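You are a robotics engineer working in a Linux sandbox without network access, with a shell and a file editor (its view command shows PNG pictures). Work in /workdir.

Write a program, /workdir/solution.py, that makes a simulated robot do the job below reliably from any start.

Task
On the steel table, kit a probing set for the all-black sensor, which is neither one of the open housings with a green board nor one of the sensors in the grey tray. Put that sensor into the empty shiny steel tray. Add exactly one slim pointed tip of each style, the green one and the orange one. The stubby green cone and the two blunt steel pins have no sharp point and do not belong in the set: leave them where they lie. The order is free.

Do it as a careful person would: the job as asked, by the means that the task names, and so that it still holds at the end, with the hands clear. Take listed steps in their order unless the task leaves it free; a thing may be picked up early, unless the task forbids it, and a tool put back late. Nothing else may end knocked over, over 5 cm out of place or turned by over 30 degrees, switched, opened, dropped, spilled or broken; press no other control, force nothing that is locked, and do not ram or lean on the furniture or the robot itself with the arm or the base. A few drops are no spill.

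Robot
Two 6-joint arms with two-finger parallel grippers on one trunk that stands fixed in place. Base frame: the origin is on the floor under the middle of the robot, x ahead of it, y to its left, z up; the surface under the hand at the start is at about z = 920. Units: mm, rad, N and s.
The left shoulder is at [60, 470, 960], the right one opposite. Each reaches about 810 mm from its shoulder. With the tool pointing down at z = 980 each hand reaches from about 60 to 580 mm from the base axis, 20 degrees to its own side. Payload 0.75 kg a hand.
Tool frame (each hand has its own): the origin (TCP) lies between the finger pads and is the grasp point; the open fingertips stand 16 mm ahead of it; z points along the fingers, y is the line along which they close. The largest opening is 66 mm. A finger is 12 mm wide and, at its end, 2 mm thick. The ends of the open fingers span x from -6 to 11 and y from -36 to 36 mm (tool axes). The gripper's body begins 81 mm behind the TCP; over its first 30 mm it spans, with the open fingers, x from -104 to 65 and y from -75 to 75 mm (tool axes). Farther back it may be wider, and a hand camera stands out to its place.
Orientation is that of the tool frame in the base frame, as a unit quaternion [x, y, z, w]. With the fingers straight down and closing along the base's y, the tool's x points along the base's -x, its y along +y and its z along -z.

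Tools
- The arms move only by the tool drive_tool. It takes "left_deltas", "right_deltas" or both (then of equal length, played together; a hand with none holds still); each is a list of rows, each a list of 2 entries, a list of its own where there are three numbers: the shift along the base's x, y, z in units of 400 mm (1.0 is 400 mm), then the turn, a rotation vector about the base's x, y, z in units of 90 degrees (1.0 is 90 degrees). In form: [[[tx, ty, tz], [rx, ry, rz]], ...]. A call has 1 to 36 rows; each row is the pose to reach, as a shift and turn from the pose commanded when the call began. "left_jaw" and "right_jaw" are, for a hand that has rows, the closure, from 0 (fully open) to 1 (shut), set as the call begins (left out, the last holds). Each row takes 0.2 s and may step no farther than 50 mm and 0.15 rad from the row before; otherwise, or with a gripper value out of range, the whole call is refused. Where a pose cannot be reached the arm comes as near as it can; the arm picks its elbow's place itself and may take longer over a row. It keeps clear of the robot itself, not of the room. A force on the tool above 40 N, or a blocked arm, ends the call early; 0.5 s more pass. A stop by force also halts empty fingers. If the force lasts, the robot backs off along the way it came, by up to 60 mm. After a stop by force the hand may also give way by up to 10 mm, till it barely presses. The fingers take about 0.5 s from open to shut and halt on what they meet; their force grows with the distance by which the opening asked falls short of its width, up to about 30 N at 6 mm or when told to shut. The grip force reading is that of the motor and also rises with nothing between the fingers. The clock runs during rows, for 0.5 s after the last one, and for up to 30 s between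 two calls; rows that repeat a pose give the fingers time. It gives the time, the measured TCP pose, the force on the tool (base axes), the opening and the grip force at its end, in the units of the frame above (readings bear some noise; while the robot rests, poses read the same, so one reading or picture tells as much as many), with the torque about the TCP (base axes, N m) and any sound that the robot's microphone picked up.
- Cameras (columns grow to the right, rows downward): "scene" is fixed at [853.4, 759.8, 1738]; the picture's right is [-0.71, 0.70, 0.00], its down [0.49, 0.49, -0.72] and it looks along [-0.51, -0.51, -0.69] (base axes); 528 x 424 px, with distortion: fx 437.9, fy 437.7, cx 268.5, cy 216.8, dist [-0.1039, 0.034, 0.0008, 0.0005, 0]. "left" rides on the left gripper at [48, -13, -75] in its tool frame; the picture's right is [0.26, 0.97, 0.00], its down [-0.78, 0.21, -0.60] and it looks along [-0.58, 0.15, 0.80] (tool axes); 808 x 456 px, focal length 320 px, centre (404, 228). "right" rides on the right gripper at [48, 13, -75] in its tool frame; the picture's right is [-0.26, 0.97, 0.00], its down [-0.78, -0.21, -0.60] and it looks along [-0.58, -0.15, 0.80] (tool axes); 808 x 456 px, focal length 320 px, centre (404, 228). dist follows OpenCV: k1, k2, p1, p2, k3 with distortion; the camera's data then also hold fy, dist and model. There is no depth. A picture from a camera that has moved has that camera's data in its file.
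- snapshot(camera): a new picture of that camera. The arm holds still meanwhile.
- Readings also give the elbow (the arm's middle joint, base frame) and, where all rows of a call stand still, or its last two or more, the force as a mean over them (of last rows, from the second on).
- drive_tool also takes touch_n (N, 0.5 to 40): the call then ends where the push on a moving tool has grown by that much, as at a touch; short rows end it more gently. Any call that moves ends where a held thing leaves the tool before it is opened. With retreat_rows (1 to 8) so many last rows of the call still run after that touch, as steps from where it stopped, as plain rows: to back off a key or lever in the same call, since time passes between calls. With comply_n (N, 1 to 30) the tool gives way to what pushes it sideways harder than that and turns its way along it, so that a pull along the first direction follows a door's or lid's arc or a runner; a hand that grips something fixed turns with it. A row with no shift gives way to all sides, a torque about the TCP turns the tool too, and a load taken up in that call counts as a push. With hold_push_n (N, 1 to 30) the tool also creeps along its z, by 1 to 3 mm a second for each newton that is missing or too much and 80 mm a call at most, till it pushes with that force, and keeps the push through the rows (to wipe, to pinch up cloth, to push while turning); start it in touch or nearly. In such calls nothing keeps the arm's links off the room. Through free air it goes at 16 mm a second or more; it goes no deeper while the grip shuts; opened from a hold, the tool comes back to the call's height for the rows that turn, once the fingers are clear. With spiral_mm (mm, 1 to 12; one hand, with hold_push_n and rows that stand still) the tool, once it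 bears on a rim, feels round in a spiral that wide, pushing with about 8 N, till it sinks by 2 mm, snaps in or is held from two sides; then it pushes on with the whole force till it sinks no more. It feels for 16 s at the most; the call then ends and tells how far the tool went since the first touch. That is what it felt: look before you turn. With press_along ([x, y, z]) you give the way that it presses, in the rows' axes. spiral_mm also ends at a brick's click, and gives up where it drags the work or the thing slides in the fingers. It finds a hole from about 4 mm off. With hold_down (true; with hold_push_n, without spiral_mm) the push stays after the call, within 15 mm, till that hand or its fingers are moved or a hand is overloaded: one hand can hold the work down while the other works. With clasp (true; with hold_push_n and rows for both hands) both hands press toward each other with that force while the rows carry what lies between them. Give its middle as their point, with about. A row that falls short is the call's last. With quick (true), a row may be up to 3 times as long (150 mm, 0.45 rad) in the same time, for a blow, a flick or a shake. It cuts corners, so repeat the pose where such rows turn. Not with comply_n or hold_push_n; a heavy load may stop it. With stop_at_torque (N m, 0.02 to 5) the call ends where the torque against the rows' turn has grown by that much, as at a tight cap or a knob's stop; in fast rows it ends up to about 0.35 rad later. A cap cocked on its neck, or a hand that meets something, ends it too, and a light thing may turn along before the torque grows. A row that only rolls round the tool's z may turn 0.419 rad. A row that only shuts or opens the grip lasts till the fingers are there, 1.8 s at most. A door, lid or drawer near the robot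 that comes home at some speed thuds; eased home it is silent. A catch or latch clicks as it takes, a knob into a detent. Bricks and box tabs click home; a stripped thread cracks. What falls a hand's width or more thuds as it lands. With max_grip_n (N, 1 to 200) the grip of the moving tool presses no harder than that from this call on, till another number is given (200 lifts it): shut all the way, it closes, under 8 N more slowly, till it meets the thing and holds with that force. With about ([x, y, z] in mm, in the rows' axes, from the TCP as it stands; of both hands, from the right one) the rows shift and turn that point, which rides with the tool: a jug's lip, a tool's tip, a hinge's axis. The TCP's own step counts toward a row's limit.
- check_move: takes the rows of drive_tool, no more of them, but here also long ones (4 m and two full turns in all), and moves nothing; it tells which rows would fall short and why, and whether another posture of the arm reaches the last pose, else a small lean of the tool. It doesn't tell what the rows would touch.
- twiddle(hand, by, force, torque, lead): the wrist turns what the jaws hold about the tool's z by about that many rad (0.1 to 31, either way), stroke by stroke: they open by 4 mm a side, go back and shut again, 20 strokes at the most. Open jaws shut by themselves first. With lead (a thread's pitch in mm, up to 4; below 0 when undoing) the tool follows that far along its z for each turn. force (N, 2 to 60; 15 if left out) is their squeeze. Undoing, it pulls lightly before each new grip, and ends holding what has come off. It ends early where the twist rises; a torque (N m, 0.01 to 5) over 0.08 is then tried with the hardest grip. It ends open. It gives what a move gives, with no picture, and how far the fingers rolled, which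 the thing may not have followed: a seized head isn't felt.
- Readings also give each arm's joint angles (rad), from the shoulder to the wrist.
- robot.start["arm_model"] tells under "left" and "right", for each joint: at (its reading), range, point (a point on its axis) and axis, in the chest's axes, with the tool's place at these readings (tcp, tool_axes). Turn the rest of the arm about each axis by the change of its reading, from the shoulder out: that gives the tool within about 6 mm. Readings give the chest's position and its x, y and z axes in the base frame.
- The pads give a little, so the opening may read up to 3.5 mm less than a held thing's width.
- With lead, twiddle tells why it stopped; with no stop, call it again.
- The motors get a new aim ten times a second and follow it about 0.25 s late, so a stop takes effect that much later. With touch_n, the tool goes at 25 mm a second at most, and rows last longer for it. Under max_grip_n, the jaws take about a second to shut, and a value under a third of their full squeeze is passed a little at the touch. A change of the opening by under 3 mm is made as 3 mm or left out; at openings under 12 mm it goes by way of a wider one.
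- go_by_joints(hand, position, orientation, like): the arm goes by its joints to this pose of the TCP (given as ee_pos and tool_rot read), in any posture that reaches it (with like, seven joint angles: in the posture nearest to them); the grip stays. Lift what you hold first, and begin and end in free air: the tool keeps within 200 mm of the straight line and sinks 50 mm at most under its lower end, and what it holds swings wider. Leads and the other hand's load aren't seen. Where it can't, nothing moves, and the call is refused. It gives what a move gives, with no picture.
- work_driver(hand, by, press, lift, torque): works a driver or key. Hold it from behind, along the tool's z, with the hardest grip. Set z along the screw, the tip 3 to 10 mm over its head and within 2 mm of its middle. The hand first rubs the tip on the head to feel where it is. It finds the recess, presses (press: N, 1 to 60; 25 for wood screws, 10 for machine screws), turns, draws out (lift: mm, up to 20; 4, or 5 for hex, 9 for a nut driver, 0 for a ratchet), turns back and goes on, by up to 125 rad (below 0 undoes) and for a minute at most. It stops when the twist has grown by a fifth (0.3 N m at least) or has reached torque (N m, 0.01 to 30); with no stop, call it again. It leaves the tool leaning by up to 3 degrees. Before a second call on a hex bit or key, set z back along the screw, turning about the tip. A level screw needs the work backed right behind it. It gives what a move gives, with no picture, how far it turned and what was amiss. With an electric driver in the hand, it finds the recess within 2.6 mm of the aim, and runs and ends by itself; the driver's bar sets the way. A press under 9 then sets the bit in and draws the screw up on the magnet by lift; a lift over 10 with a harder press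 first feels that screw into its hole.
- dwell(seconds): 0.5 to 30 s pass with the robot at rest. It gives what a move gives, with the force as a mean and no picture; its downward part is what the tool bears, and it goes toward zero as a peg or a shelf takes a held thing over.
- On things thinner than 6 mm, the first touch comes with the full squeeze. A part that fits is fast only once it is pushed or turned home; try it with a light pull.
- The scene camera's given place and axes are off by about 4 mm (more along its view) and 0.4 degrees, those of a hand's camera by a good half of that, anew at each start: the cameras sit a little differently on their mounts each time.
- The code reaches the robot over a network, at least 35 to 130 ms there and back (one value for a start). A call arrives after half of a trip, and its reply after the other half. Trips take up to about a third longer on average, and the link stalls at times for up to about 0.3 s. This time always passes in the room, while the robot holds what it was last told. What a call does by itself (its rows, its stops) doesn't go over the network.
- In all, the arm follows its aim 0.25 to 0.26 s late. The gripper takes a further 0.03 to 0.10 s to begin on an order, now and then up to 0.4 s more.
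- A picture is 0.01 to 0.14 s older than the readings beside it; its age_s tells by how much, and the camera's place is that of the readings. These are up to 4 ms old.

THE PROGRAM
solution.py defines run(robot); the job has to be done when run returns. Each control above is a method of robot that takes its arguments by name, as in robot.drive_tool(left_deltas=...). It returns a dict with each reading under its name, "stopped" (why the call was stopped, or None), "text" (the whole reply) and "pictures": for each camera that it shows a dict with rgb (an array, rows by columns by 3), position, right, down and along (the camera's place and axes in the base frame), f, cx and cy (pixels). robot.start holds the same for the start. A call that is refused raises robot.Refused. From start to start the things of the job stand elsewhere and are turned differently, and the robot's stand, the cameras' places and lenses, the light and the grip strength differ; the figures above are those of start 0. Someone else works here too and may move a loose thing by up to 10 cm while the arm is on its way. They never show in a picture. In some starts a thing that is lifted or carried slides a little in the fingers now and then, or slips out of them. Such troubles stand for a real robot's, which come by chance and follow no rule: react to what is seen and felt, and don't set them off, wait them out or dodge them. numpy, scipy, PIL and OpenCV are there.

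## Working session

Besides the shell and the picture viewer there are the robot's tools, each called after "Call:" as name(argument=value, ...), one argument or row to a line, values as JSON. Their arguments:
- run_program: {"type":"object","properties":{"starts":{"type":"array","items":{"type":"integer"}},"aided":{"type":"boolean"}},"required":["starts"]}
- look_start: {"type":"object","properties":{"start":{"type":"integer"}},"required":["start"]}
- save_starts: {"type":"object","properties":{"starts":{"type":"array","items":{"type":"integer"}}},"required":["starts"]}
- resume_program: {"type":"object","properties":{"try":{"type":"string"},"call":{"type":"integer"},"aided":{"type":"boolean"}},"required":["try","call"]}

Start 0 reads:
clock: 0.0
left_ee_pos: [262.4, 647.0, 1116.5]
left_tool_rot: [0.0, 1.0, -0.008, -0.011]
left_wrist_force: [0.3, 0.2, 0.8]
left_ft_torque: [-0.01, 0.04, 0.01]
left_finger_gap: 65.9
left_grasp_force: 0.0
left_joint angles: [-0.717, -0.265, 0.0, 1.665, -0.002, 1.768, -0.717]
left_elbow: [44.1, 456.0, 1265.1]
right_ee_pos: [266.0, -114.5, 1124.4]
right_tool_rot: [0.0, 1.0, -0.005, -0.004]
right_wrist_force: [0.0, -0.1, -0.1]
right_ft_torque: [0.0, 0.01, 0.06]
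right_finger_gap: 65.9
right_grasp_force: 0.0
right_joint angles: [1.045, 0.227, 0.0, 1.056, 0.002, 1.871, 1.045]
right_elbow: [123.1, -361.0, 1238.8]
chest position: [0.1, -0.0, 960.1]
chest axes: [[1.0, 0.0, 0.0], [0.0, 1.0, 0.0], [0.0, 0.0, 1.0]]
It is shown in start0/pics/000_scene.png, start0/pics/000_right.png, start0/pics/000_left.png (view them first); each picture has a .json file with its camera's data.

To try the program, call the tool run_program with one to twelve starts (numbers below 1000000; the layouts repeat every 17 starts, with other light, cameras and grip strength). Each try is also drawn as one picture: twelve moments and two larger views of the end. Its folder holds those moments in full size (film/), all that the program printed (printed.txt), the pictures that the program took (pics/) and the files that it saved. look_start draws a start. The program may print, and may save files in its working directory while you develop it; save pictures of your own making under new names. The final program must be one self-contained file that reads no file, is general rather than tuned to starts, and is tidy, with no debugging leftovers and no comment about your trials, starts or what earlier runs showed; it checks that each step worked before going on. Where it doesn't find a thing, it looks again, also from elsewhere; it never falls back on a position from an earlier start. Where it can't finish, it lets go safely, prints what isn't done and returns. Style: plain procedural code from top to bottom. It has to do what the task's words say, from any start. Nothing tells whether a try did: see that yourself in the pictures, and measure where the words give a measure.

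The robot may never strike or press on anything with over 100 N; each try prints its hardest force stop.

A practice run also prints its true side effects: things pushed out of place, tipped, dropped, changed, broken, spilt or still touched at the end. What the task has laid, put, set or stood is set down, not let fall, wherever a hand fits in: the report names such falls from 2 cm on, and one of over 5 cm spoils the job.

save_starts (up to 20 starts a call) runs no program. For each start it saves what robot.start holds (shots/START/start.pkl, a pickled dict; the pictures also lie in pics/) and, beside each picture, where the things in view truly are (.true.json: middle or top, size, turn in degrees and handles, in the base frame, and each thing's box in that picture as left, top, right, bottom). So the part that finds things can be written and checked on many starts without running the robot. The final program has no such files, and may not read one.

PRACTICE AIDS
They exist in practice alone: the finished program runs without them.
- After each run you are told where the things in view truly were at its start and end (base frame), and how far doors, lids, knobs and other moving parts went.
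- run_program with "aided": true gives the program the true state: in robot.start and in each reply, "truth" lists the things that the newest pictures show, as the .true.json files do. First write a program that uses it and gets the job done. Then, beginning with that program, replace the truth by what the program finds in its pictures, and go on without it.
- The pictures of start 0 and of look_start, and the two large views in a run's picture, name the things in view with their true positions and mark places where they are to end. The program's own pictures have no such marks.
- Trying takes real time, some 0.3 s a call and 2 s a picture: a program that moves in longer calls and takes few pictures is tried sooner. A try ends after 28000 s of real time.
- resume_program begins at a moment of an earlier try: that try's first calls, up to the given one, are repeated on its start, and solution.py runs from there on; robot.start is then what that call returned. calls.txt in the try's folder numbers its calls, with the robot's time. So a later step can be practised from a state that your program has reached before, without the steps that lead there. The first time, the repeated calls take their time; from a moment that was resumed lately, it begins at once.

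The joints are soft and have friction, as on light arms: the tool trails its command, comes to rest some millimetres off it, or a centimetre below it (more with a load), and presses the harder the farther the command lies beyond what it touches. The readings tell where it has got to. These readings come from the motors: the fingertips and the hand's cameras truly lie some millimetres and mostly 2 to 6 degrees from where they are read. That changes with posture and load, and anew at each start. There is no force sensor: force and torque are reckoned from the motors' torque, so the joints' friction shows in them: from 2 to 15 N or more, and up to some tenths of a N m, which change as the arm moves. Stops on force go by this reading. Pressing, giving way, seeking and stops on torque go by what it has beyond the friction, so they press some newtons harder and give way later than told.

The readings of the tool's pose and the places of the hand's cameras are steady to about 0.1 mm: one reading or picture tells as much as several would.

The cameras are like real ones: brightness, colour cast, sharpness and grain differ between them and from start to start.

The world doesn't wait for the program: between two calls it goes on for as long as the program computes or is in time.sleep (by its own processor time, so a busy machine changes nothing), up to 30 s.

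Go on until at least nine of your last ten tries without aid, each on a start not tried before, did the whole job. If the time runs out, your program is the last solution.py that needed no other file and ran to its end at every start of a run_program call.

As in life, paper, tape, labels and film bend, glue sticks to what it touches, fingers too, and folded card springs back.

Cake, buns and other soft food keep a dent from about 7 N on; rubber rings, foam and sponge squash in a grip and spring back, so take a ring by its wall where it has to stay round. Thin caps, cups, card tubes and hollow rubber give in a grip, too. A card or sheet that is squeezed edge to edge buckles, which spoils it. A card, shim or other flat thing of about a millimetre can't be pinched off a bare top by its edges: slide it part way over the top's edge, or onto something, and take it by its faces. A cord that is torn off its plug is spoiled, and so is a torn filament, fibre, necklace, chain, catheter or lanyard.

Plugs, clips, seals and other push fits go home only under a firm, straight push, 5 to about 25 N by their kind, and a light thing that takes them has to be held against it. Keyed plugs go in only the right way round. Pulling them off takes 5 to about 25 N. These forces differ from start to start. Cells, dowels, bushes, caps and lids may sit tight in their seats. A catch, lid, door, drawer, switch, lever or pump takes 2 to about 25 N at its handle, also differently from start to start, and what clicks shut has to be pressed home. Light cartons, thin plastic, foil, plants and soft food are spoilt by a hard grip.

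```bash
cd /workdir; ls -laR . | head -50; cat start0/pics/*.json; nproc; python3 -V; pip list 2>/dev/null
```

```text
.:
total 16
drwxr-xr-x  4 agent agent 4096 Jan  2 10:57 .
drwxr-xr-x 22 root  root  4096 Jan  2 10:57 ..
drwxr-xr-x  2 agent agent 4096 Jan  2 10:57 pics
drwxr-xr-x  3 agent agent 4096 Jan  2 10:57 start0

./pics:
total 8
drwxr-xr-x 2 agent agent 4096 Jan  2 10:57 .
drwxr-xr-x 4 agent agent 4096 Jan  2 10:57 ..

./start0:
total 12
drwxr-xr-x 3 agent agent 4096 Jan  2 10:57 .
drwxr-xr-x 4 agent agent 4096 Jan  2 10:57 ..
drwxr-xr-x 2 agent agent 4096 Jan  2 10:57 pics

./start0/pics:
total 1144
drwxr-xr-x 2 agent agent   4096 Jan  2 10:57 .
drwxr-xr-x 3 agent agent   4096 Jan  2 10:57 ..
-rw-r--r-- 1 agent agent    195 Jan  1  1970 000_left.json
-rw-r--r-- 1 agent agent 414548 Jan  1  1970 000_left.png
-rw-r--r-- 1 agent agent    198 Jan  1  1970 000_right.json
-rw-r--r-- 1 agent agent 438484 Jan  1  1970 000_right.png
-rw-r--r-- 1 agent agent    273 Jan  1  1970 000_scene.json
-rw-r--r-- 1 agent agent 289565 Jan  1  1970 000_scene.png
{"position": [217.1, 635.0, 1192.4], "right": [-0.256, 0.9666, -0.0093], "down": [0.7877, 0.2142, 0.5778], "along": [0.5605, 0.1405, -0.8162], "f": 320.1, "cx": 404.0, "cy": 228.0, "age_s": 0.07}{"position": [218.8, -100.9, 1199.7], "right": [0.2568, 0.9664, -0.0099], "down": [0.7794, -0.201, 0.5934], "along": [0.5715, -0.1601, -0.8048], "f": 320.1, "cx": 404.0, "cy": 228.0, "age_s": 0.076}{"position": [853.4, 759.8, 1738.0], "right": [-0.7114, 0.7028, 0.0], "down": [0.4852, 0.4912, -0.7234], "along": [-0.5084, -0.5147, -0.6904], "f": 437.9, "cx": 268.5, "cy": 216.8, "fy": 437.7, "dist": [-0.1039, 0.034, 0.0008, 0.0005, 0], "model": "radial", "age_s": 0.082}2
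Python 3.13.15
```

View /workdir/start0/pics/000_scene.png

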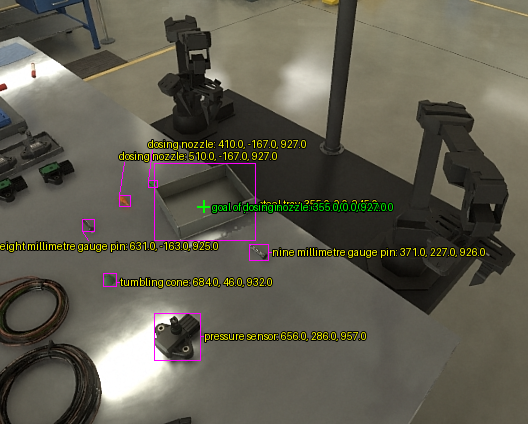

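View /workdir/start0/pics/000_right.png

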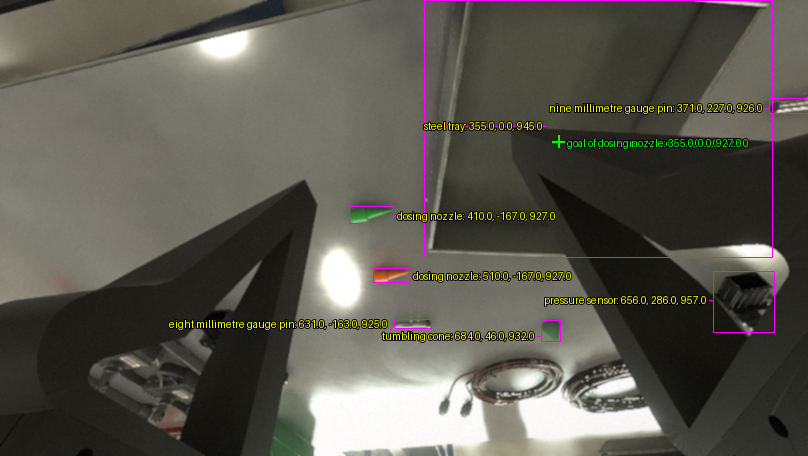

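View /workdir/start0/pics/000_left.png

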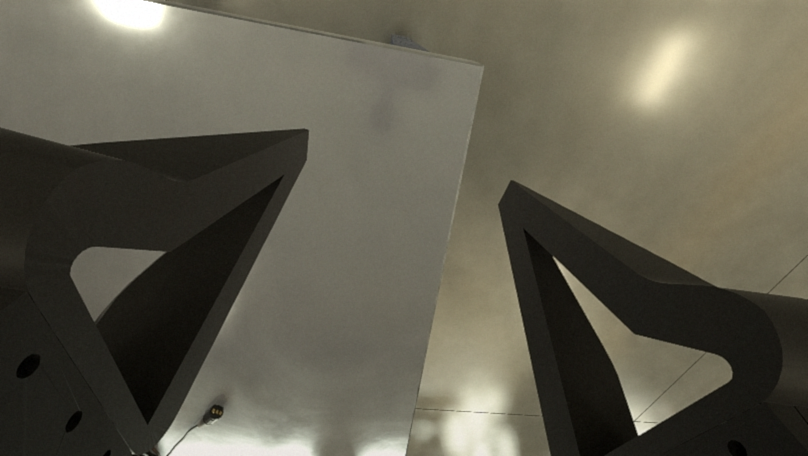

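Call:
save_starts(
  starts=[0,1,2,3,4,5,6,7,8,9,10,11,12,13,14,15,16,17,18,19],
)

```text
shots/0: start.pkl, pics/000_scene.true.json, pics/000_right.true.json, pics/000_left.true.json
shots/1: start.pkl, pics/000_scene.true.json, pics/000_right.true.json, pics/000_left.true.json
shots/2: start.pkl, pics/000_scene.true.json, pics/000_right.true.json, pics/000_left.true.json
shots/3: start.pkl, pics/000_scene.true.json, pics/000_right.true.json, pics/000_left.true.json
shots/4: start.pkl, pics/000_scene.true.json, pics/000_right.true.json, pics/000_left.true.json
shots/5: start.pkl, pics/000_scene.true.json, pics/000_right.true.json, pics/000_left.true.json
shots/6: start.pkl, pics/000_scene.true.json, pics/000_right.true.json, pics/000_left.true.json
shots/7: start.pkl, pics/000_scene.true.json, pics/000_right.true.json, pics/000_left.true.json
shots/8: start.pkl, pics/000_scene.true.json, pics/000_right.true.json, pics/000_left.true.json
shots/9: start.pkl, pics/000_scene.true.json, pics/000_right.true.json, pics/000_left.true.json
shots/10: start.pkl, pics/000_scene.true.json, pics/000_right.true.json, pics/000_left.true.json
shots/11: start.pkl, pics/000_scene.true.json, pics/000_right.true.json, pics/000_left.true.json
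shots/12: start.pkl, pics/000_scene.true.json, pics/000_right.true.json, pics/000_left.true.json
shots/13: start.pkl, pics/000_scene.true.json, pics/000_right.true.json, pics/000_left.true.json
shots/14: start.pkl, pics/000_scene.true.json, pics/000_right.true.json, pics/000_left.true.json
shots/15: start.pkl, pics/000_scene.true.json, pics/000_right.true.json, pics/000_left.true.json
shots/16: start.pkl, pics/000_scene.true.json, pics/000_right.true.json, pics/000_left.true.json
shots/17: start.pkl, pics/000_scene.true.json, pics/000_right.true.json, pics/000_left.true.json
shots/18: start.pkl, pics/000_scene.true.json, pics/000_right.true.json, pics/000_left.true.json
shots/19: start.pkl, pics/000_scene.true.json, pics/000_right.true.json, pics/000_left.true.json
```

```bash
cd /workdir; cat > mont.py <<'E'
import pickle,json,numpy as np,cv2,sys
for s in range(20):
    d=pickle.load(open(f'shots/{s}/start.pkl','rb'))
    t=json.load(open(f'shots/{s}/pics/000_scene.true.json'))['things']
    print(s,d['left_ee_pos'],d['right_ee_pos'],d['chest position'],d['pictures']['scene']['position'],d['pictures']['scene']['f'])
    for x in t: print('    ',x['name'][:14],x['centre'],x['size'],x['yaw'],x['tilt'], {k:v for k,v in x.items() if k not in ('name','centre','size','yaw','tilt','box','foot_top_z')} or '')
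for g in range(3):
    ims=[pickle.load(open(f'shots/{s}/start.pkl','rb'))['pictures']['scene']['rgb'] for s in range(6*g,6*g+6)]
    m=np.vstack([np.hstack(ims[:3]),np.hstack(ims[3:])])
    cv2.imwrite(f'm{g}.png',m[...,::-1])
E
python3 mont.py
```

```text
0 [262.4, 647.0, 1116.5] [266.0, -114.5, 1124.4] [0.1, -0.0, 960.1] [ 853.4  759.8 1738. ] 437.9
     pressure senso [656.0, 286.0, 957.0] [105.0, 94.0, 74.0] -84.0 0 
     steel tray [355.0, 0.0, 945.0] [220.0, 180.0, 50.0] 165.0 0 
     dosing nozzle [510.0, -167.0, 927.0] [16.0, 16.0, 45.0] 0.0 90 
     dosing nozzle [410.0, -167.0, 927.0] [16.0, 16.0, 45.0] 0.0 90 
     tumbling cone [684.0, 46.0, 932.0] [28.0, 28.0, 24.0] 23.0 0 
     eight millimet [631.0, -163.0, 925.0] [14.0, 14.0, 55.0] 0.0 87 
     nine millimetr [371.0, 227.0, 926.0] [15.0, 15.0, 55.0] 0.0 87 
1 [282.3, 621.4, 1117.3] [313.1, -166.1, 1125.3] [0.0, 0.2, 960.1] [1182.5 -421.2 1950.3] 518.0
     pressure senso [623.0, 149.0, 957.0] [105.0, 94.0, 74.0] -175.0 0 
     steel tray [330.0, -14.0, 945.0] [220.0, 180.0, 50.0] -8.0 0 
     dosing nozzle [510.0, -217.0, 927.0] [16.0, 16.0, 45.0] 0.0 90 
     dosing nozzle [410.0, -217.0, 927.0] [16.0, 16.0, 45.0] 0.0 90 
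     tumbling cone [706.0, 11.0, 932.0] [28.0, 28.0, 24.0] -169.0 0 
     eight millimet [631.0, -213.0, 925.0] [14.0, 14.0, 55.0] 0.0 87 
     nine millimetr [371.0, 177.0, 926.0] [15.0, 15.0, 55.0] 0.0 87 
2 [275.6, 630.8, 1117.4] [298.4, -190.6, 1125.3] [0.1, 0.1, 960.0] [ 598.3  790.7 1820.1] 431.6
     pressure senso [663.0, 250.0, 957.0] [105.0, 94.0, 74.0] -40.0 0 
     steel tray [452.0, -33.0, 945.0] [220.0, 180.0, 50.0] -169.0 0 
     dosing nozzle [510.0, -217.0, 927.0] [16.0, 16.0, 45.0] 0.0 90 
     dosing nozzle [410.0, -217.0, 927.0] [16.0, 16.0, 45.0] 0.0 90 
     tumbling cone [661.0, -81.0, 932.0] [28.0, 28.0, 24.0] -144.0 0 
     eight millimet [631.0, -213.0, 925.0] [14.0, 14.0, 55.0] 0.0 87 
     nine millimetr [371.0, 177.0, 926.0] [15.0, 15.0, 55.0] 0.0 87 
3 [278.2, 626.8, 1116.5] [308.9, -174.0, 1124.9] [-0.0, 0.1, 960.1] [1176.9  184.3 1720.1] 417.3
     pressure senso [605.0, 283.0, 957.0] [105.0, 94.0, 74.0] -83.0 0 
     steel tray [345.0, -55.0, 945.0] [220.0, 180.0, 50.0] 8.0 0 
     dosing nozzle [510.0, -217.0, 927.0] [16.0, 16.0, 45.0] 0.0 90 
     dosing nozzle [410.0, -217.0, 927.0] [16.0, 16.0, 45.0] 0.0 90 
     tumbling cone [732.0, -205.0, 932.0] [28.0, 28.0, 24.0] -177.0 0 
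     eight millimet [631.0, -213.0, 925.0] [14.0, 14.0, 55.0] 0.0 87 
     nine millimetr [371.0, 177.0, 926.0] [15.0, 15.0, 55.0] 0.0 87 
4 [256.8, 654.0, 1119.1] [310.9, -168.0, 1125.0] [-0.1, -0.1, 960.2] [1032.9  768.9 1618.7] 410.1
     pressure senso [688.0, 233.0, 957.0] [105.0, 94.0, 74.0] 151.0 0 
     steel tray [383.0, 69.0, 945.0] [220.0, 180.0, 50.0] -12.0 0 
     dosing nozzle [560.0, -167.0, 927.0] [16.0, 16.0, 45.0] 0.0 90 
     dosing nozzle [460.0, -167.0, 927.0] [16.0, 16.0, 45.0] 0.0 90 
     tumbling cone [684.0, 50.0, 932.0] [28.0, 28.0, 24.0] -82.0 0 
     eight millimet [681.0, -163.0, 925.0] [14.0, 14.0, 55.0] 0.0 87 
     nine millimetr [421.0, 227.0, 926.0] [15.0, 15.0, 55.0] 0.0 87 
5 [229.9, 678.5, 1121.0] [286.4, -48.9, 1124.2] [-0.2, 0.0, 960.0] [ 920.9 -159.1 1756.3] 409.3
     pressure senso [673.0, 278.0, 957.0] [105.0, 94.0, 74.0] 78.0 0 
     steel tray [412.0, 115.0, 945.0] [220.0, 180.0, 50.0] -68.0 0 
     dosing nozzle [560.0, -67.0, 927.0] [16.0, 16.0, 45.0] 0.0 90 
     dosing nozzle [460.0, -67.0, 927.0] [16.0, 16.0, 45.0] 0.0 90 
     tumbling cone [723.0, 110.0, 932.0] [28.0, 28.0, 24.0] -19.0 0 
     eight millimet [681.0, -63.0, 925.0] [14.0, 14.0, 55.0] 0.0 87 
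     nine millimetr [421.0, 327.0, 926.0] [15.0, 15.0, 55.0] 0.0 87 
6 [282.8, 620.7, 1118.0] [283.5, -211.9, 1125.1] [0.0, -0.0, 960.0] [ 860.4 -450.  1649.7] 401.1
     pressure senso [667.0, 204.0, 957.0] [105.0, 94.0, 74.0] -50.0 0 
     steel tray [427.0, -64.0, 945.0] [220.0, 180.0, 50.0] -169.0 0 
     dosing nozzle [510.0, -217.0, 927.0] [16.0, 16.0, 45.0] 0.0 90 
     dosing nozzle [410.0, -217.0, 927.0] [16.0, 16.0, 45.0] 0.0 90 
     tumbling cone [660.0, -20.0, 932.0] [28.0, 28.0, 24.0] 47.0 0 
     eight millimet [631.0, -213.0, 925.0] [14.0, 14.0, 55.0] 0.0 87 
     nine millimetr [371.0, 177.0, 926.0] [15.0, 15.0, 55.0] 0.0 87 
7 [397.0, 470.4, 1122.0] [290.0, -203.9, 1124.6] [0.1, 0.0, 960.0] [ 422.7 -540.8 1685.8] 426.1
     pressure senso [472.0, 136.0, 957.0] [105.0, 94.0, 74.0] -89.0 0 
     steel tray [398.0, -86.0, 945.0] [220.0, 180.0, 50.0] 0.0 0 
     dosing nozzle [510.0, -217.0, 927.0] [16.0, 16.0, 45.0] 0.0 90 
     dosing nozzle [410.0, -217.0, 927.0] [16.0, 16.0, 45.0] 0.0 90 
     tumbling cone [704.0, 5.0, 932.0] [28.0, 28.0, 24.0] 102.0 0 
     eight millimet [631.0, -213.0, 925.0] [14.0, 14.0, 55.0] 0.0 87 
     nine millimetr [371.0, 177.0, 926.0] [15.0, 15.0, 55.0] 0.0 87 
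     long harness p [768.0, 383.0, 930.0] [20.0, 51.0, 21.0] -125.0 0 
8 [253.7, 656.4, 1118.2] [270.6, -105.0, 1124.4] [0.0, -0.1, 960.0] [ 883.7 -383.  2160.6] 475.7
     pressure senso [591.0, 317.0, 957.0] [105.0, 94.0, 74.0] 63.0 0 
     steel tray [401.0, 40.0, 945.0] [220.0, 180.0, 50.0] -109.0 0 
     dosing nozzle [560.0, -167.0, 927.0] [16.0, 16.0, 45.0] 0.0 90 
     dosing nozzle [460.0, -167.0, 927.0] [16.0, 16.0, 45.0] 0.0 90 
     tumbling cone [754.0, 73.0, 932.0] [28.0, 28.0, 24.0] 140.0 0 
     eight millimet [681.0, -163.0, 925.0] [14.0, 14.0, 55.0] 0.0 87 
     nine millimetr [421.0, 227.0, 926.0] [15.0, 15.0, 55.0] 0.0 87 
9 [281.6, 621.9, 1116.6] [260.8, -127.0, 1125.1] [0.0, -0.1, 959.9] [1017.7  -31.4 1802.3] 431.4
     pressure senso [600.0, 216.0, 957.0] [105.0, 94.0, 74.0] -144.0 0 
     steel tray [490.0, -64.0, 945.0] [220.0, 180.0, 50.0] 86.0 0 
     dosing nozzle [510.0, -217.0, 927.0] [16.0, 16.0, 45.0] 0.0 90 
     dosing nozzle [410.0, -217.0, 927.0] [16.0, 16.0, 45.0] 0.0 90 
     tumbling cone [632.0, -132.0, 932.0] [28.0, 28.0, 24.0] -54.0 0 
     eight millimet [631.0, -213.0, 925.0] [14.0, 14.0, 55.0] 0.0 87 
     nine millimetr [371.0, 177.0, 926.0] [15.0, 15.0, 55.0] 0.0 87 
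10 [279.4, 625.4, 1117.0] [304.7, -181.0, 1124.9] [0.1, -0.0, 959.9] [ 478.   740.3 1877.8] 518.0
     pressure senso [647.0, 174.0, 957.0] [105.0, 94.0, 74.0] 70.0 0 
     steel tray [375.0, -17.0, 945.0] [220.0, 180.0, 50.0] -68.0 0 
     dosing nozzle [510.0, -217.0, 927.0] [16.0, 16.0, 45.0] 0.0 90 
     dosing nozzle [410.0, -217.0, 927.0] [16.0, 16.0, 45.0] 0.0 90 
     tumbling cone [625.0, -24.0, 932.0] [28.0, 28.0, 24.0] -160.0 0 
     eight millimet [631.0, -213.0, 925.0] [14.0, 14.0, 55.0] 0.0 87 
     nine millimetr [371.0, 177.0, 926.0] [15.0, 15.0, 55.0] 0.0 87 
11 [251.7, 658.7, 1119.2] [276.8, -86.9, 1123.7] [0.0, 0.2, 959.9] [   7.6  706.6 1805.9] 367.0
     pressure senso [634.0, 251.0, 957.0] [105.0, 94.0, 74.0] -77.0 0 
     steel tray [430.0, 37.0, 945.0] [220.0, 180.0, 50.0] 163.0 0 
     dosing nozzle [510.0, -117.0, 927.0] [16.0, 16.0, 45.0] 0.0 90 
     dosing nozzle [410.0, -117.0, 927.0] [16.0, 16.0, 45.0] 0.0 90 
     tumbling cone [602.0, 74.0, 932.0] [28.0, 28.0, 24.0] -168.0 0 
     eight millimet [631.0, -113.0, 925.0] [14.0, 14.0, 55.0] 0.0 87 
     nine millimetr [371.0, 277.0, 926.0] [15.0, 15.0, 55.0] 0.0 87 
12 [258.8, 650.9, 1114.8] [311.4, -169.7, 1124.6] [-0.0, 0.0, 960.1] [ 556.5 -545.3 1641.2] 439.6
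     pressure senso [544.0, 265.0, 957.0] [105.0, 94.0, 74.0] -49.0 0 
     steel tray [447.0, 28.0, 945.0] [220.0, 180.0, 50.0] -28.0 0 
     dosing nozzle [560.0, -167.0, 927.0] [16.0, 16.0, 45.0] 0.0 90 
     dosing nozzle [460.0, -167.0, 927.0] [16.0, 16.0, 45.0] 0.0 90 
     tumbling cone [674.0, -50.0, 932.0] [28.0, 28.0, 24.0] -5.0 0 
     eight millimet [681.0, -163.0, 925.0] [14.0, 14.0, 55.0] 0.0 87 
     nine millimetr [421.0, 227.0, 926.0] [15.0, 15.0, 55.0] 0.0 87 
13 [237.6, 672.1, 1116.4] [280.9, -73.0, 1124.2] [0.0, 0.0, 959.9] [ 876.  -431.2 1540.4] 414.5
     pressure senso [606.0, 195.0, 957.0] [105.0, 94.0, 74.0] 177.0 0 
     steel tray [384.0, 104.0, 945.0] [220.0, 180.0, 50.0] -170.0 0 
     dosing nozzle [560.0, -67.0, 927.0] [16.0, 16.0, 45.0] 0.0 90 
     dosing nozzle [460.0, -67.0, 927.0] [16.0, 16.0, 45.0] 0.0 90 
     tumbling cone [754.0, -71.0, 932.0] [28.0, 28.0, 24.0] 148.0 0 
     eight millimet [681.0, -63.0, 925.0] [14.0, 14.0, 55.0] 0.0 87 
     nine millimetr [421.0, 327.0, 926.0] [15.0, 15.0, 55.0] 0.0 87 
14 [396.6, 469.6, 1121.6] [296.8, -194.0, 1125.7] [-0.1, -0.1, 960.1] [ 999.3  601.9 2120.8] 518.0
     pressure senso [596.0, 168.0, 957.0] [105.0, 94.0, 74.0] -66.0 0 
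     steel tray [390.0, -122.0, 945.0] [220.0, 180.0, 50.0] 6.0 0 
     dosing nozzle [560.0, -267.0, 927.0] [16.0, 16.0, 45.0] 0.0 90 
     dosing nozzle [460.0, -267.0, 927.0] [16.0, 16.0, 45.0] 0.0 90 
     tumbling cone [685.0, -122.0, 932.0] [28.0, 28.0, 24.0] -59.0 0 
     eight millimet [681.0, -263.0, 925.0] [14.0, 14.0, 55.0] 0.0 87 
     nine millimetr [421.0, 127.0, 926.0] [15.0, 15.0, 55.0] 0.0 87 
15 [253.8, 656.7, 1119.4] [263.3, -121.6, 1124.7] [0.1, -0.1, 960.1] [1228.9  252.8 1561.7] 438.3
     pressure senso [619.0, 207.0, 957.0] [105.0, 94.0, 74.0] 179.0 0 
     steel tray [460.0, 50.0, 945.0] [220.0, 180.0, 50.0] 0.0 0 
     dosing nozzle [510.0, -117.0, 927.0] [16.0, 16.0, 45.0] 0.0 90 
     dosing nozzle [410.0, -117.0, 927.0] [16.0, 16.0, 45.0] 0.0 90 
     tumbling cone [664.0, 99.0, 932.0] [28.0, 28.0, 24.0] 119.0 0 
     eight millimet [631.0, -113.0, 925.0] [14.0, 14.0, 55.0] 0.0 87 
     nine millimetr [371.0, 277.0, 926.0] [15.0, 15.0, 55.0] 0.0 87 
16 [261.1, 649.1, 1119.7] [267.5, -111.6, 1124.1] [-0.0, 0.2, 959.9] [ 991.2   81.2 1828.4] 428.9
     pressure senso [645.0, 291.0, 957.0] [105.0, 94.0, 74.0] -123.0 0 
     steel tray [366.0, 11.0, 945.0] [220.0, 180.0, 50.0] 99.0 0 
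     dosing nozzle [510.0, -167.0, 927.0] [16.0, 16.0, 45.0] 0.0 90 
     dosing nozzle [410.0, -167.0, 927.0] [16.0, 16.0, 45.0] 0.0 90 
     tumbling cone [531.0, -63.0, 932.0] [28.0, 28.0, 24.0] -122.0 0 
     eight millimet [631.0, -163.0, 925.0] [14.0, 14.0, 55.0] 0.0 87 
     nine millimetr [371.0, 227.0, 926.0] [15.0, 15.0, 55.0] 0.0 87 
17 [262.6, 646.8, 1116.3] [257.7, -132.2, 1124.7] [-0.1, 0.2, 960.2] [1225.4   75.3 1544.8] 436.2
     pressure senso [656.0, 286.0, 957.0] [105.0, 94.0, 74.0] -84.0 0 
     steel tray [355.0, 0.0, 945.0] [220.0, 180.0, 50.0] 165.0 0 
     dosing nozzle [510.0, -167.0, 927.0] [16.0, 16.0, 45.0] 0.0 90 
     dosing nozzle [410.0, -167.0, 927.0] [16.0, 16.0, 45.0] 0.0 90 
     tumbling cone [684.0, 46.0, 932.0] [28.0, 28.0, 24.0] 23.0 0 
     eight millimet [631.0, -163.0, 925.0] [14.0, 14.0, 55.0] 0.0 87 
     nine millimetr [371.0, 227.0, 926.0] [15.0, 15.0, 55.0] 0.0 87 
18 [282.4, 621.5, 1116.3] [285.8, -209.7, 1126.2] [0.0, -0.0, 960.0] [1000.7 -358.2 1606. ] 431.1
     pressure senso [623.0, 149.0, 957.0] [105.0, 94.0, 74.0] -175.0 0 
     steel tray [330.0, -14.0, 945.0] [220.0, 180.0, 50.0] -8.0 0 
     dosing nozzle [510.0, -217.0, 927.0] [16.0, 16.0, 45.0] 0.0 90 
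     dosing nozzle [410.0, -217.0, 927.0] [16.0, 16.0, 45.0] 0.0 90 
     tumbling cone [706.0, 11.0, 932.0] [28.0, 28.0, 24.0] -169.0 0 
     eight millimet [631.0, -213.0, 925.0] [14.0, 14.0, 55.0] 0.0 87 
     nine millimetr [371.0, 177.0, 926.0] [15.0, 15.0, 55.0] 0.0 87 
19 [275.6, 630.9, 1116.7] [260.7, -127.0, 1125.1] [-0.1, 0.1, 960.2] [ 720.6  820.7 1756.1] 481.2
     pressure senso [663.0, 250.0, 957.0] [105.0, 94.0, 74.0] -40.0 0 
     steel tray [452.0, -33.0, 945.0] [220.0, 180.0, 50.0] -169.0 0 
     dosing nozzle [510.0, -217.0, 927.0] [16.0, 16.0, 45.0] 0.0 90 
     dosing nozzle [410.0, -217.0, 927.0] [16.0, 16.0, 45.0] 0.0 90 
     tumbling cone [661.0, -81.0, 932.0] [28.0, 28.0, 24.0] -144.0 0 
     eight millimet [631.0, -213.0, 925.0] [14.0, 14.0, 55.0] 0.0 87 
     nine millimetr [371.0, 177.0, 926.0] [15.0, 15.0, 55.0] 0.0 87 
```

View /workdir/m0.png

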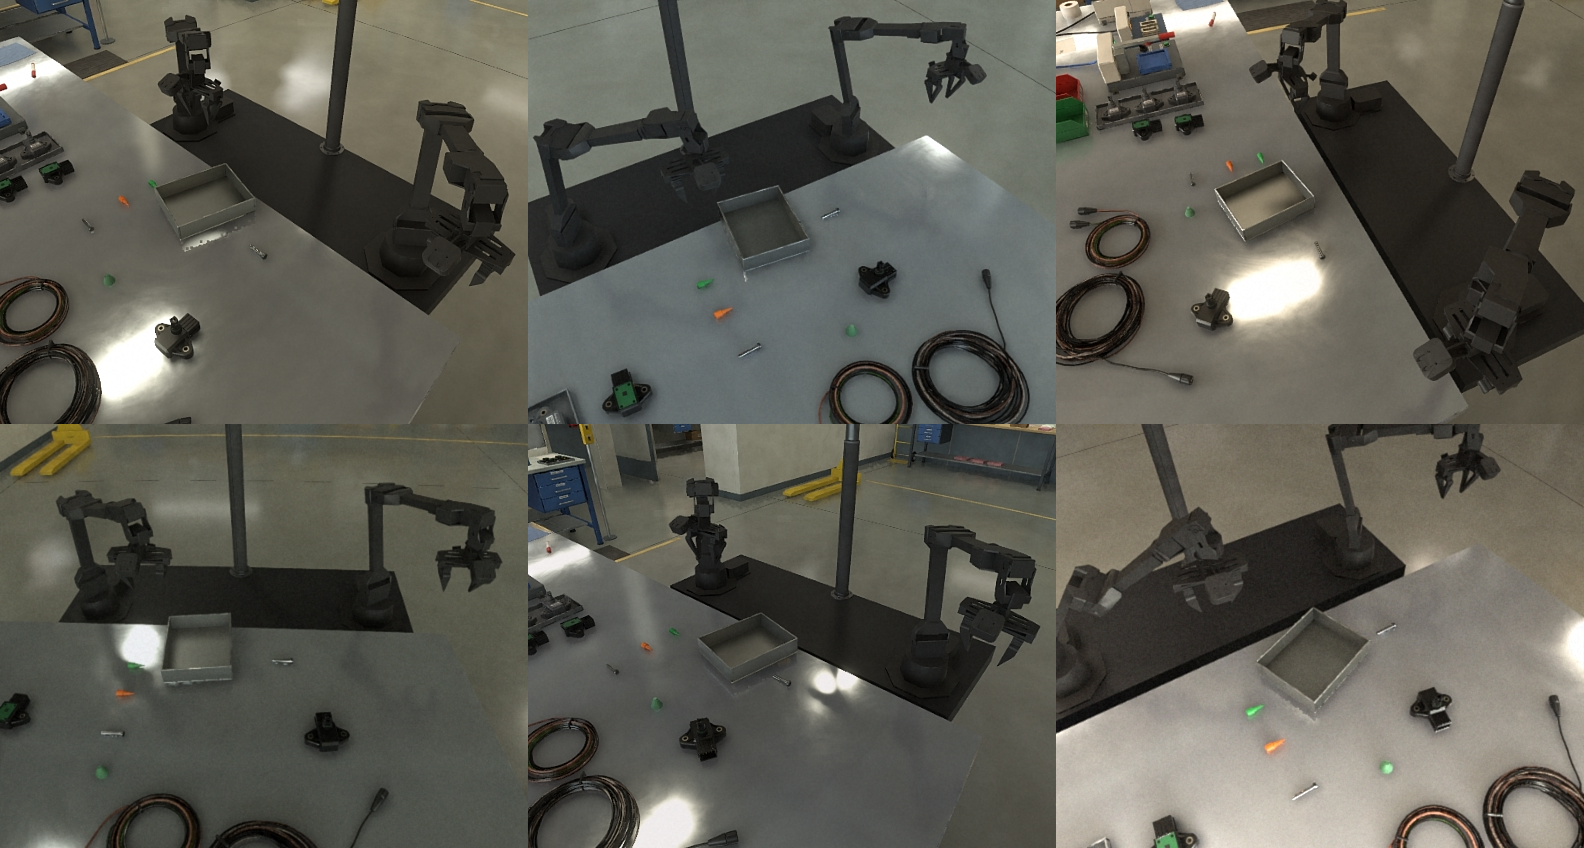

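View /workdir/m1.png

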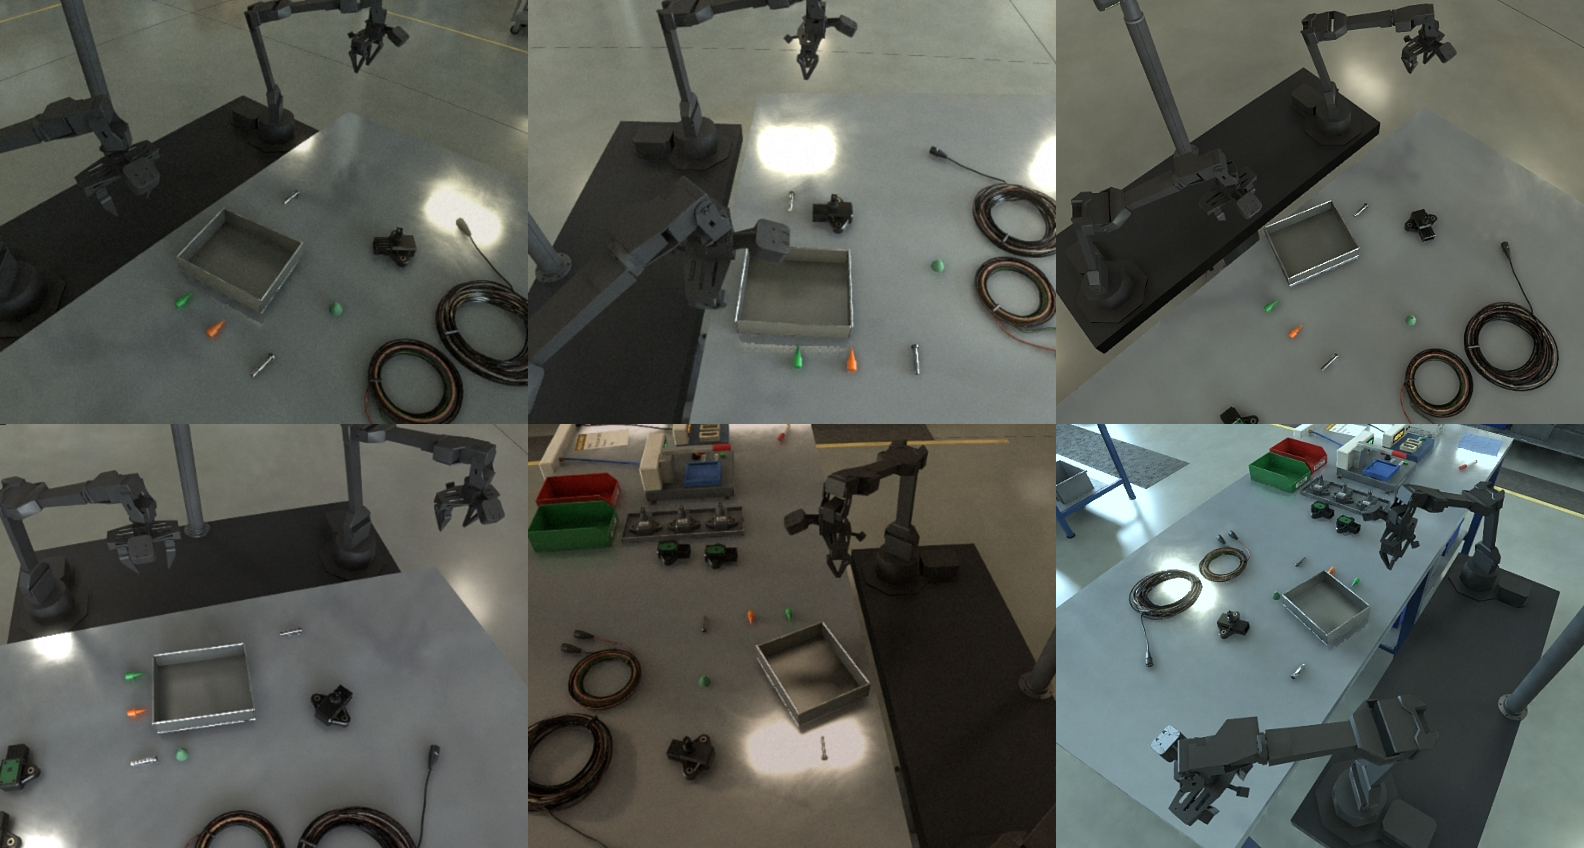

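View /workdir/m2.png

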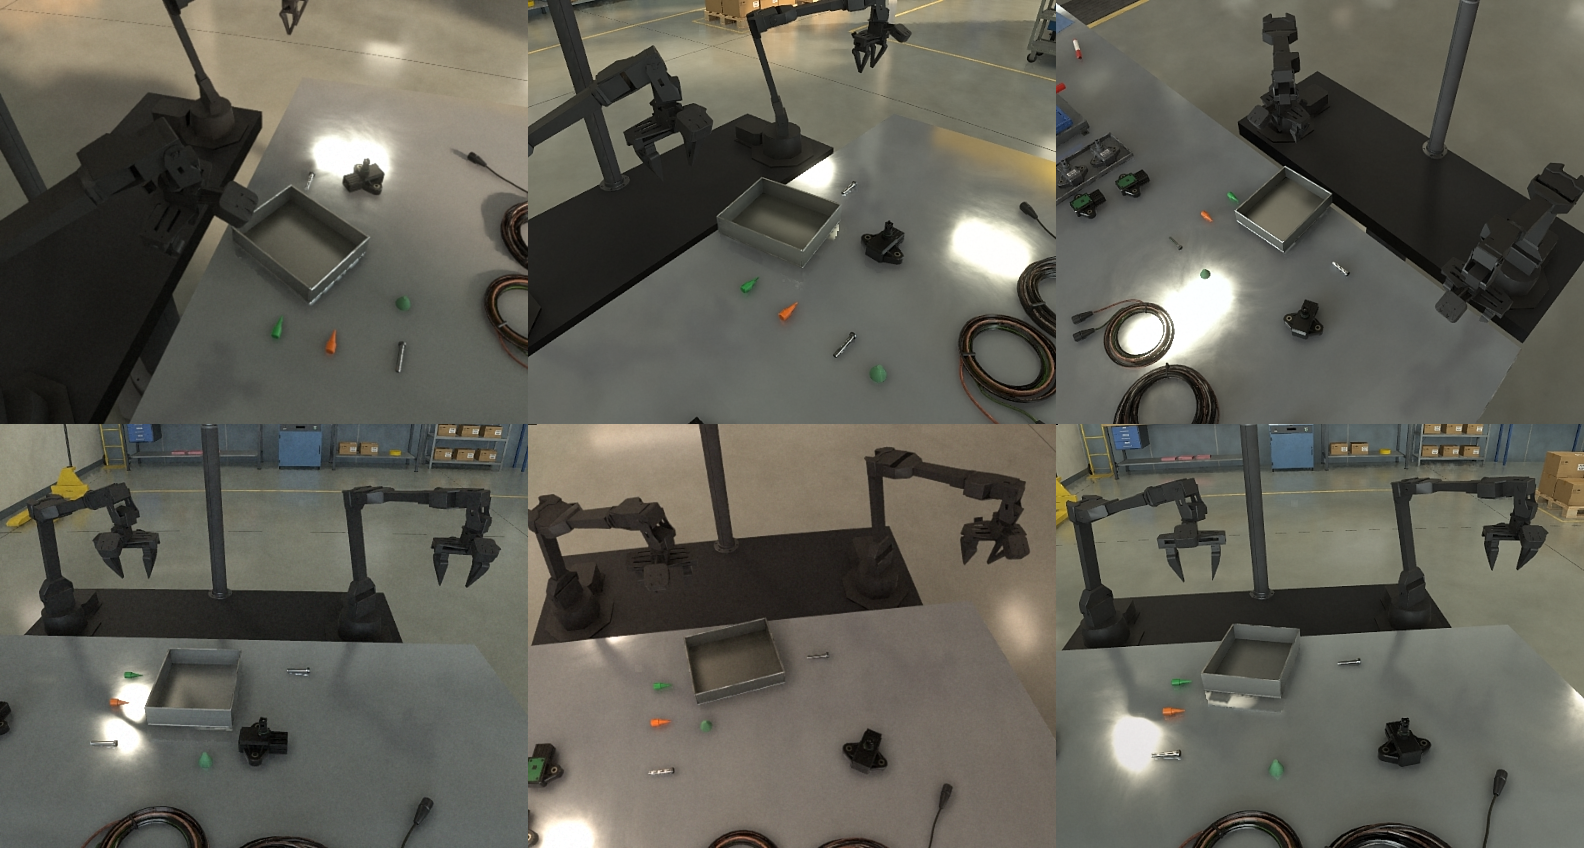

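```bash
cd /workdir; cat > z.py <<'E'
import pickle,json,numpy as np,cv2,sys
ims=[]
for s in range(20):
    d=pickle.load(open(f'shots/{s}/start.pkl','rb'))
    t=json.load(open(f'shots/{s}/pics/000_scene.true.json'))['things']
    x=[a for a in t if a['name']=='pressure sensor'][0]
    b=x['box'];cx=(b[0]+b[2])//2;cy=(b[1]+b[3])//2
    im=cv2.getRectSubPix(d['pictures']['scene']['rgb'],(72,72),(cx,cy))
    im=(255*(im/255.)**0.6).astype(np.uint8)
    im=cv2.resize(im,None,fx=4,fy=4,interpolation=cv2.INTER_CUBIC)
    cv2.putText(im,f"{s} yaw {x['yaw']}",(3,15),0,.5,(255,255,0))
    ims.append(im)
m=np.vstack([np.hstack(ims[i*5:i*5+5]) for i in range(4)])
cv2.imwrite('z.png',m[...,::-1])
E
python3 z.py; cat shots/0/pics/000_right.true.json; for i in $(seq 0 19); do cat shots/$i/pics/*.true.json | grep -o '"name": "[^"]*"'; done | sort | uniq -c
```

```text
{"time_s": 0.0, "things": [{"name": "pressure sensor", "centre": [656.0, 286.0, 957.0], "size": [105.0, 94.0, 74.0], "yaw": -84.0, "tilt": 0, "foot_top_z": [920.0, 994.0], "box": [713, 271, 774, 332]}, {"name": "steel tray", "centre": [355.0, 0.0, 945.0], "size": [220.0, 180.0, 50.0], "yaw": 165.0, "tilt": 0, "foot_top_z": [920.0, 970.0], "box": [424, 0, 772, 257]}, {"name": "dosing nozzle", "centre": [510.0, -167.0, 927.0], "size": [16.0, 16.0, 45.0], "yaw": 0.0, "tilt": 90, "foot_top_z": [917.0, 938.0], "box": [373, 268, 409, 282]}, {"name": "dosing nozzle", "centre": [410.0, -167.0, 927.0], "size": [16.0, 16.0, 45.0], "yaw": 0.0, "tilt": 90, "foot_top_z": [917.0, 938.0], "box": [349, 206, 393, 223]}, {"name": "tumbling cone", "centre": [684.0, 46.0, 932.0], "size": [28.0, 28.0, 24.0], "yaw": 23.0, "tilt": 0, "foot_top_z": [920.0, 944.0], "box": [541, 320, 560, 341]}, {"name": "eight millimetre gauge pin", "centre":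 [631.0, -163.0, 925.0], "size": [14.0, 14.0, 55.0], "yaw": 0.0, "tilt": 87, "foot_top_z": [915.0, 935.0], "box": [394, 319, 431, 328]}, {"name": "nine millimetre gauge pin", "centre": [371.0, 227.0, 926.0], "size": [15.0, 15.0, 55.0], "yaw": 0.0, "tilt": 87, "foot_top_z": [914.0, 937.0], "box": [769, 98, 808, 113]}]}    120 "name": "dosing nozzle"
     60 "name": "eight millimetre gauge pin"
      3 "name": "long harness plug"
     60 "name": "nine millimetre gauge pin"
     60 "name": "pressure sensor"
     60 "name": "steel tray"
     60 "name": "tumbling cone"
```

View /workdir/z.png

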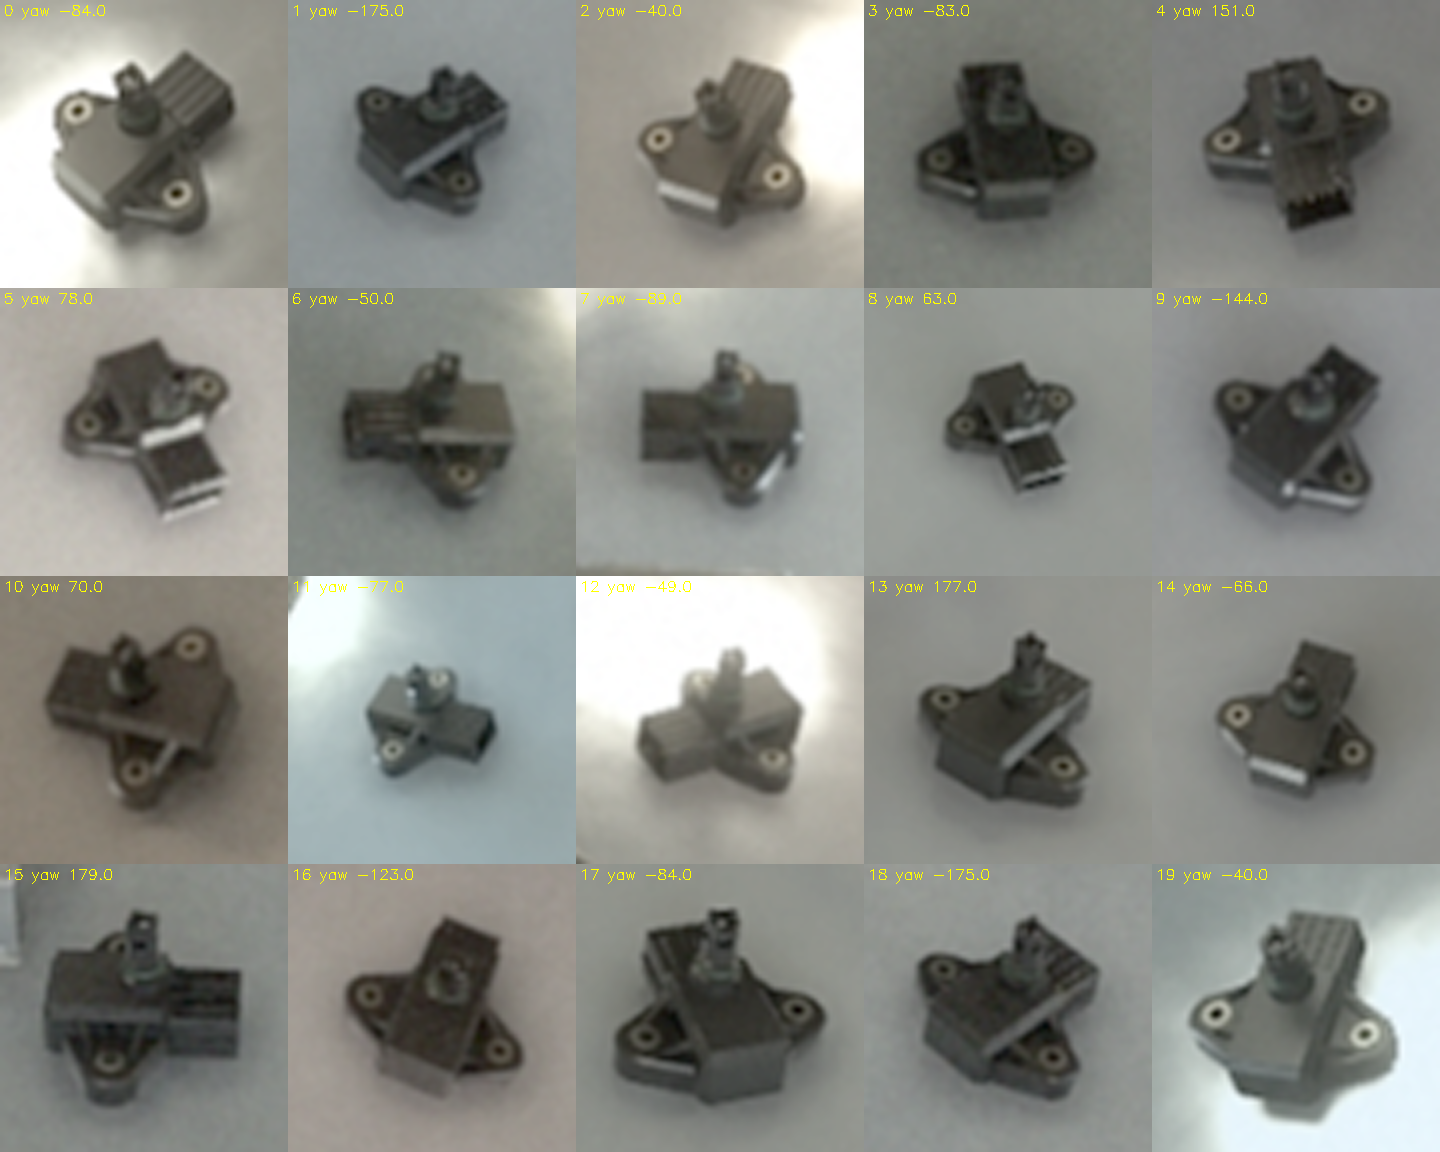

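```bash
cd /workdir; cat > e1.py <<'E'
import pickle,json,numpy as np,cv2,sys
def proj(c,P):
    d=np.atleast_2d(P)-c['position']
    x=d@c['right']/(d@c['along']);y=d@c['down']/(d@c['along'])
    if 'dist' in c:
        k1,k2,p1,p2,k3=c['dist'];r=x*x+y*y;g=1+k1*r+k2*r*r+k3*r**3
        x,y=x*g+2*p1*x*y+p2*(r+2*x*x),y*g+p1*(r+2*y*y)+2*p2*x*y
    return np.c_[c['cx']+c['f']*x,c['cy']+c.get('fy',c['f'])*y]
for s in range(20):
    d=pickle.load(open(f'shots/{s}/start.pkl','rb'))
    for cam in ('right','scene'):
        c=d['pictures'][cam]
        t=json.load(open(f'shots/{s}/pics/000_{cam}.true.json'))['things']
        o=[]
        for x in t:
            if 'nozzle' in x['name'] or 'cone' in x['name']:
                b=x['box'];o.append((np.array([b[0]+b[2],b[1]+b[3]])/2-proj(c,x['centre'])[0]).round(0).tolist())
        print(s,cam,c['f'],c.get('dist') is not None,o,end=' | ')
    print()
ims=[pickle.load(open(f'shots/{s}/start.pkl','rb'))['pictures']['right']['rgb'] for s in (1,5,7,10,11,12)]
cv2.imwrite('z.png',np.vstack([np.hstack(ims[i*2:i*2+2]) for i in range(3)])[...,::-1])
E
python3 e1.py
cat > solution.py <<'E'
import numpy as np, time, pickle
from scipy.spatial.transform import Rotation as Rot
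SH={'left':np.array([60,470,960.]),'right':np.array([60,-470,960.])}
def pose(r,h): return np.array(r[h+'_ee_pos']),Rot.from_quat(r[h+'_tool_rot'])
def orient(az,tilt,roll=0):
    return Rot.from_euler('z',az)*Rot.from_euler('y',-tilt)*Rot.from_euler('z',roll)*Rot.from_quat([0,1,0,0])
def run(robot):
    st={'r':robot.start}
    log=[]
    print(robot.start['truth'])
    def move(h,p,R,step=40,**kw):
        p0,R0=pose(st['r'],h)
        dp=np.array(p)-p0; dr=(R*R0.inv()).as_rotvec()
        n=int(max(1,np.ceil(np.linalg.norm(dp)/step),np.ceil(np.linalg.norm(dr)/.14)))
        rows=[[list(dp*(i+1)/n/400),list(dr*(i+1)/n/(np.pi/2))] for i in range(n)]
        r=robot.drive_tool(**{h+'_deltas':rows},**kw); st['r']=r
        p1,R1=pose(r,h)
        print(h,'n',n,'t',r['clock'],'err',(p1-p).round(1),np.degrees((R1*R.inv()).as_rotvec()).round(1),r[h+'_wrist_force'],r['stopped'],list(r['pictures']),r[h+'_joint angles'])
        return r
    def snap(c):
        r=robot.snapshot(camera=c); log.append(r); return r
    T={t['name']:t for t in robot.start['truth']}
    s=np.array(T['pressure sensor']['centre'])
    az=np.arctan2(*(s-SH['left'])[1::-1])
    u=np.array([np.cos(az),np.sin(az),0])
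    for back,z,tilt,daz in [(200,1100,0,0),(140,1060,10,0),(110,1020,15,0),(80,1040,35,0),(50,1020,40,0),(90,1020,40,.6),(90,1020,40,-.6)]:
        uu=np.array([np.cos(az+daz),np.sin(az+daz),0])
        p=np.r_[s[:2],z]-back*uu
        r=move('left',p,orient(az+daz,np.radians(tilt)))
        r=move('left',p,orient(az+daz,np.radians(tilt)))
        r=snap('left')
    print(r['text']); print(r.keys())
    print(robot.check_move(left_deltas=[[[.5,0,0],[0,0,0]]])['text'])
    n=np.array([t for t in robot.start['truth'] if 'nozzle' in t['name']][0]['centre'])
    for back,z in [(100,1080),(40,1020),(10,980),(10,950)]:
        p=np.r_[n[0],n[1]-back,z]
        r=move('right',p,orient(np.pi/2,0))
        r=move('right',p,orient(np.pi/2,0))
        snap('right')
    snap('scene')
    print(r['text'])
    pickle.dump([dict(x) for x in log],open('log.pkl','wb'))
E
```

```text
0 right 320.1 False [[-24.0, -16.0], [-22.0, -14.0], [-38.0, -19.0]] | 0 scene 437.9 True [[1.0, -4.0], [-0.0, -5.0], [4.0, -1.0]] | 
Traceback (most recent call last):
  File "/workdir/e1.py", line 17, in <module>
    b=x['box'];o.append((np.array([b[0]+b[2],b[1]+b[3]])/2-proj(c,x['centre'])[0]).round(0).tolist())
      ~^^^^^^^
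KeyError: 'box'
```

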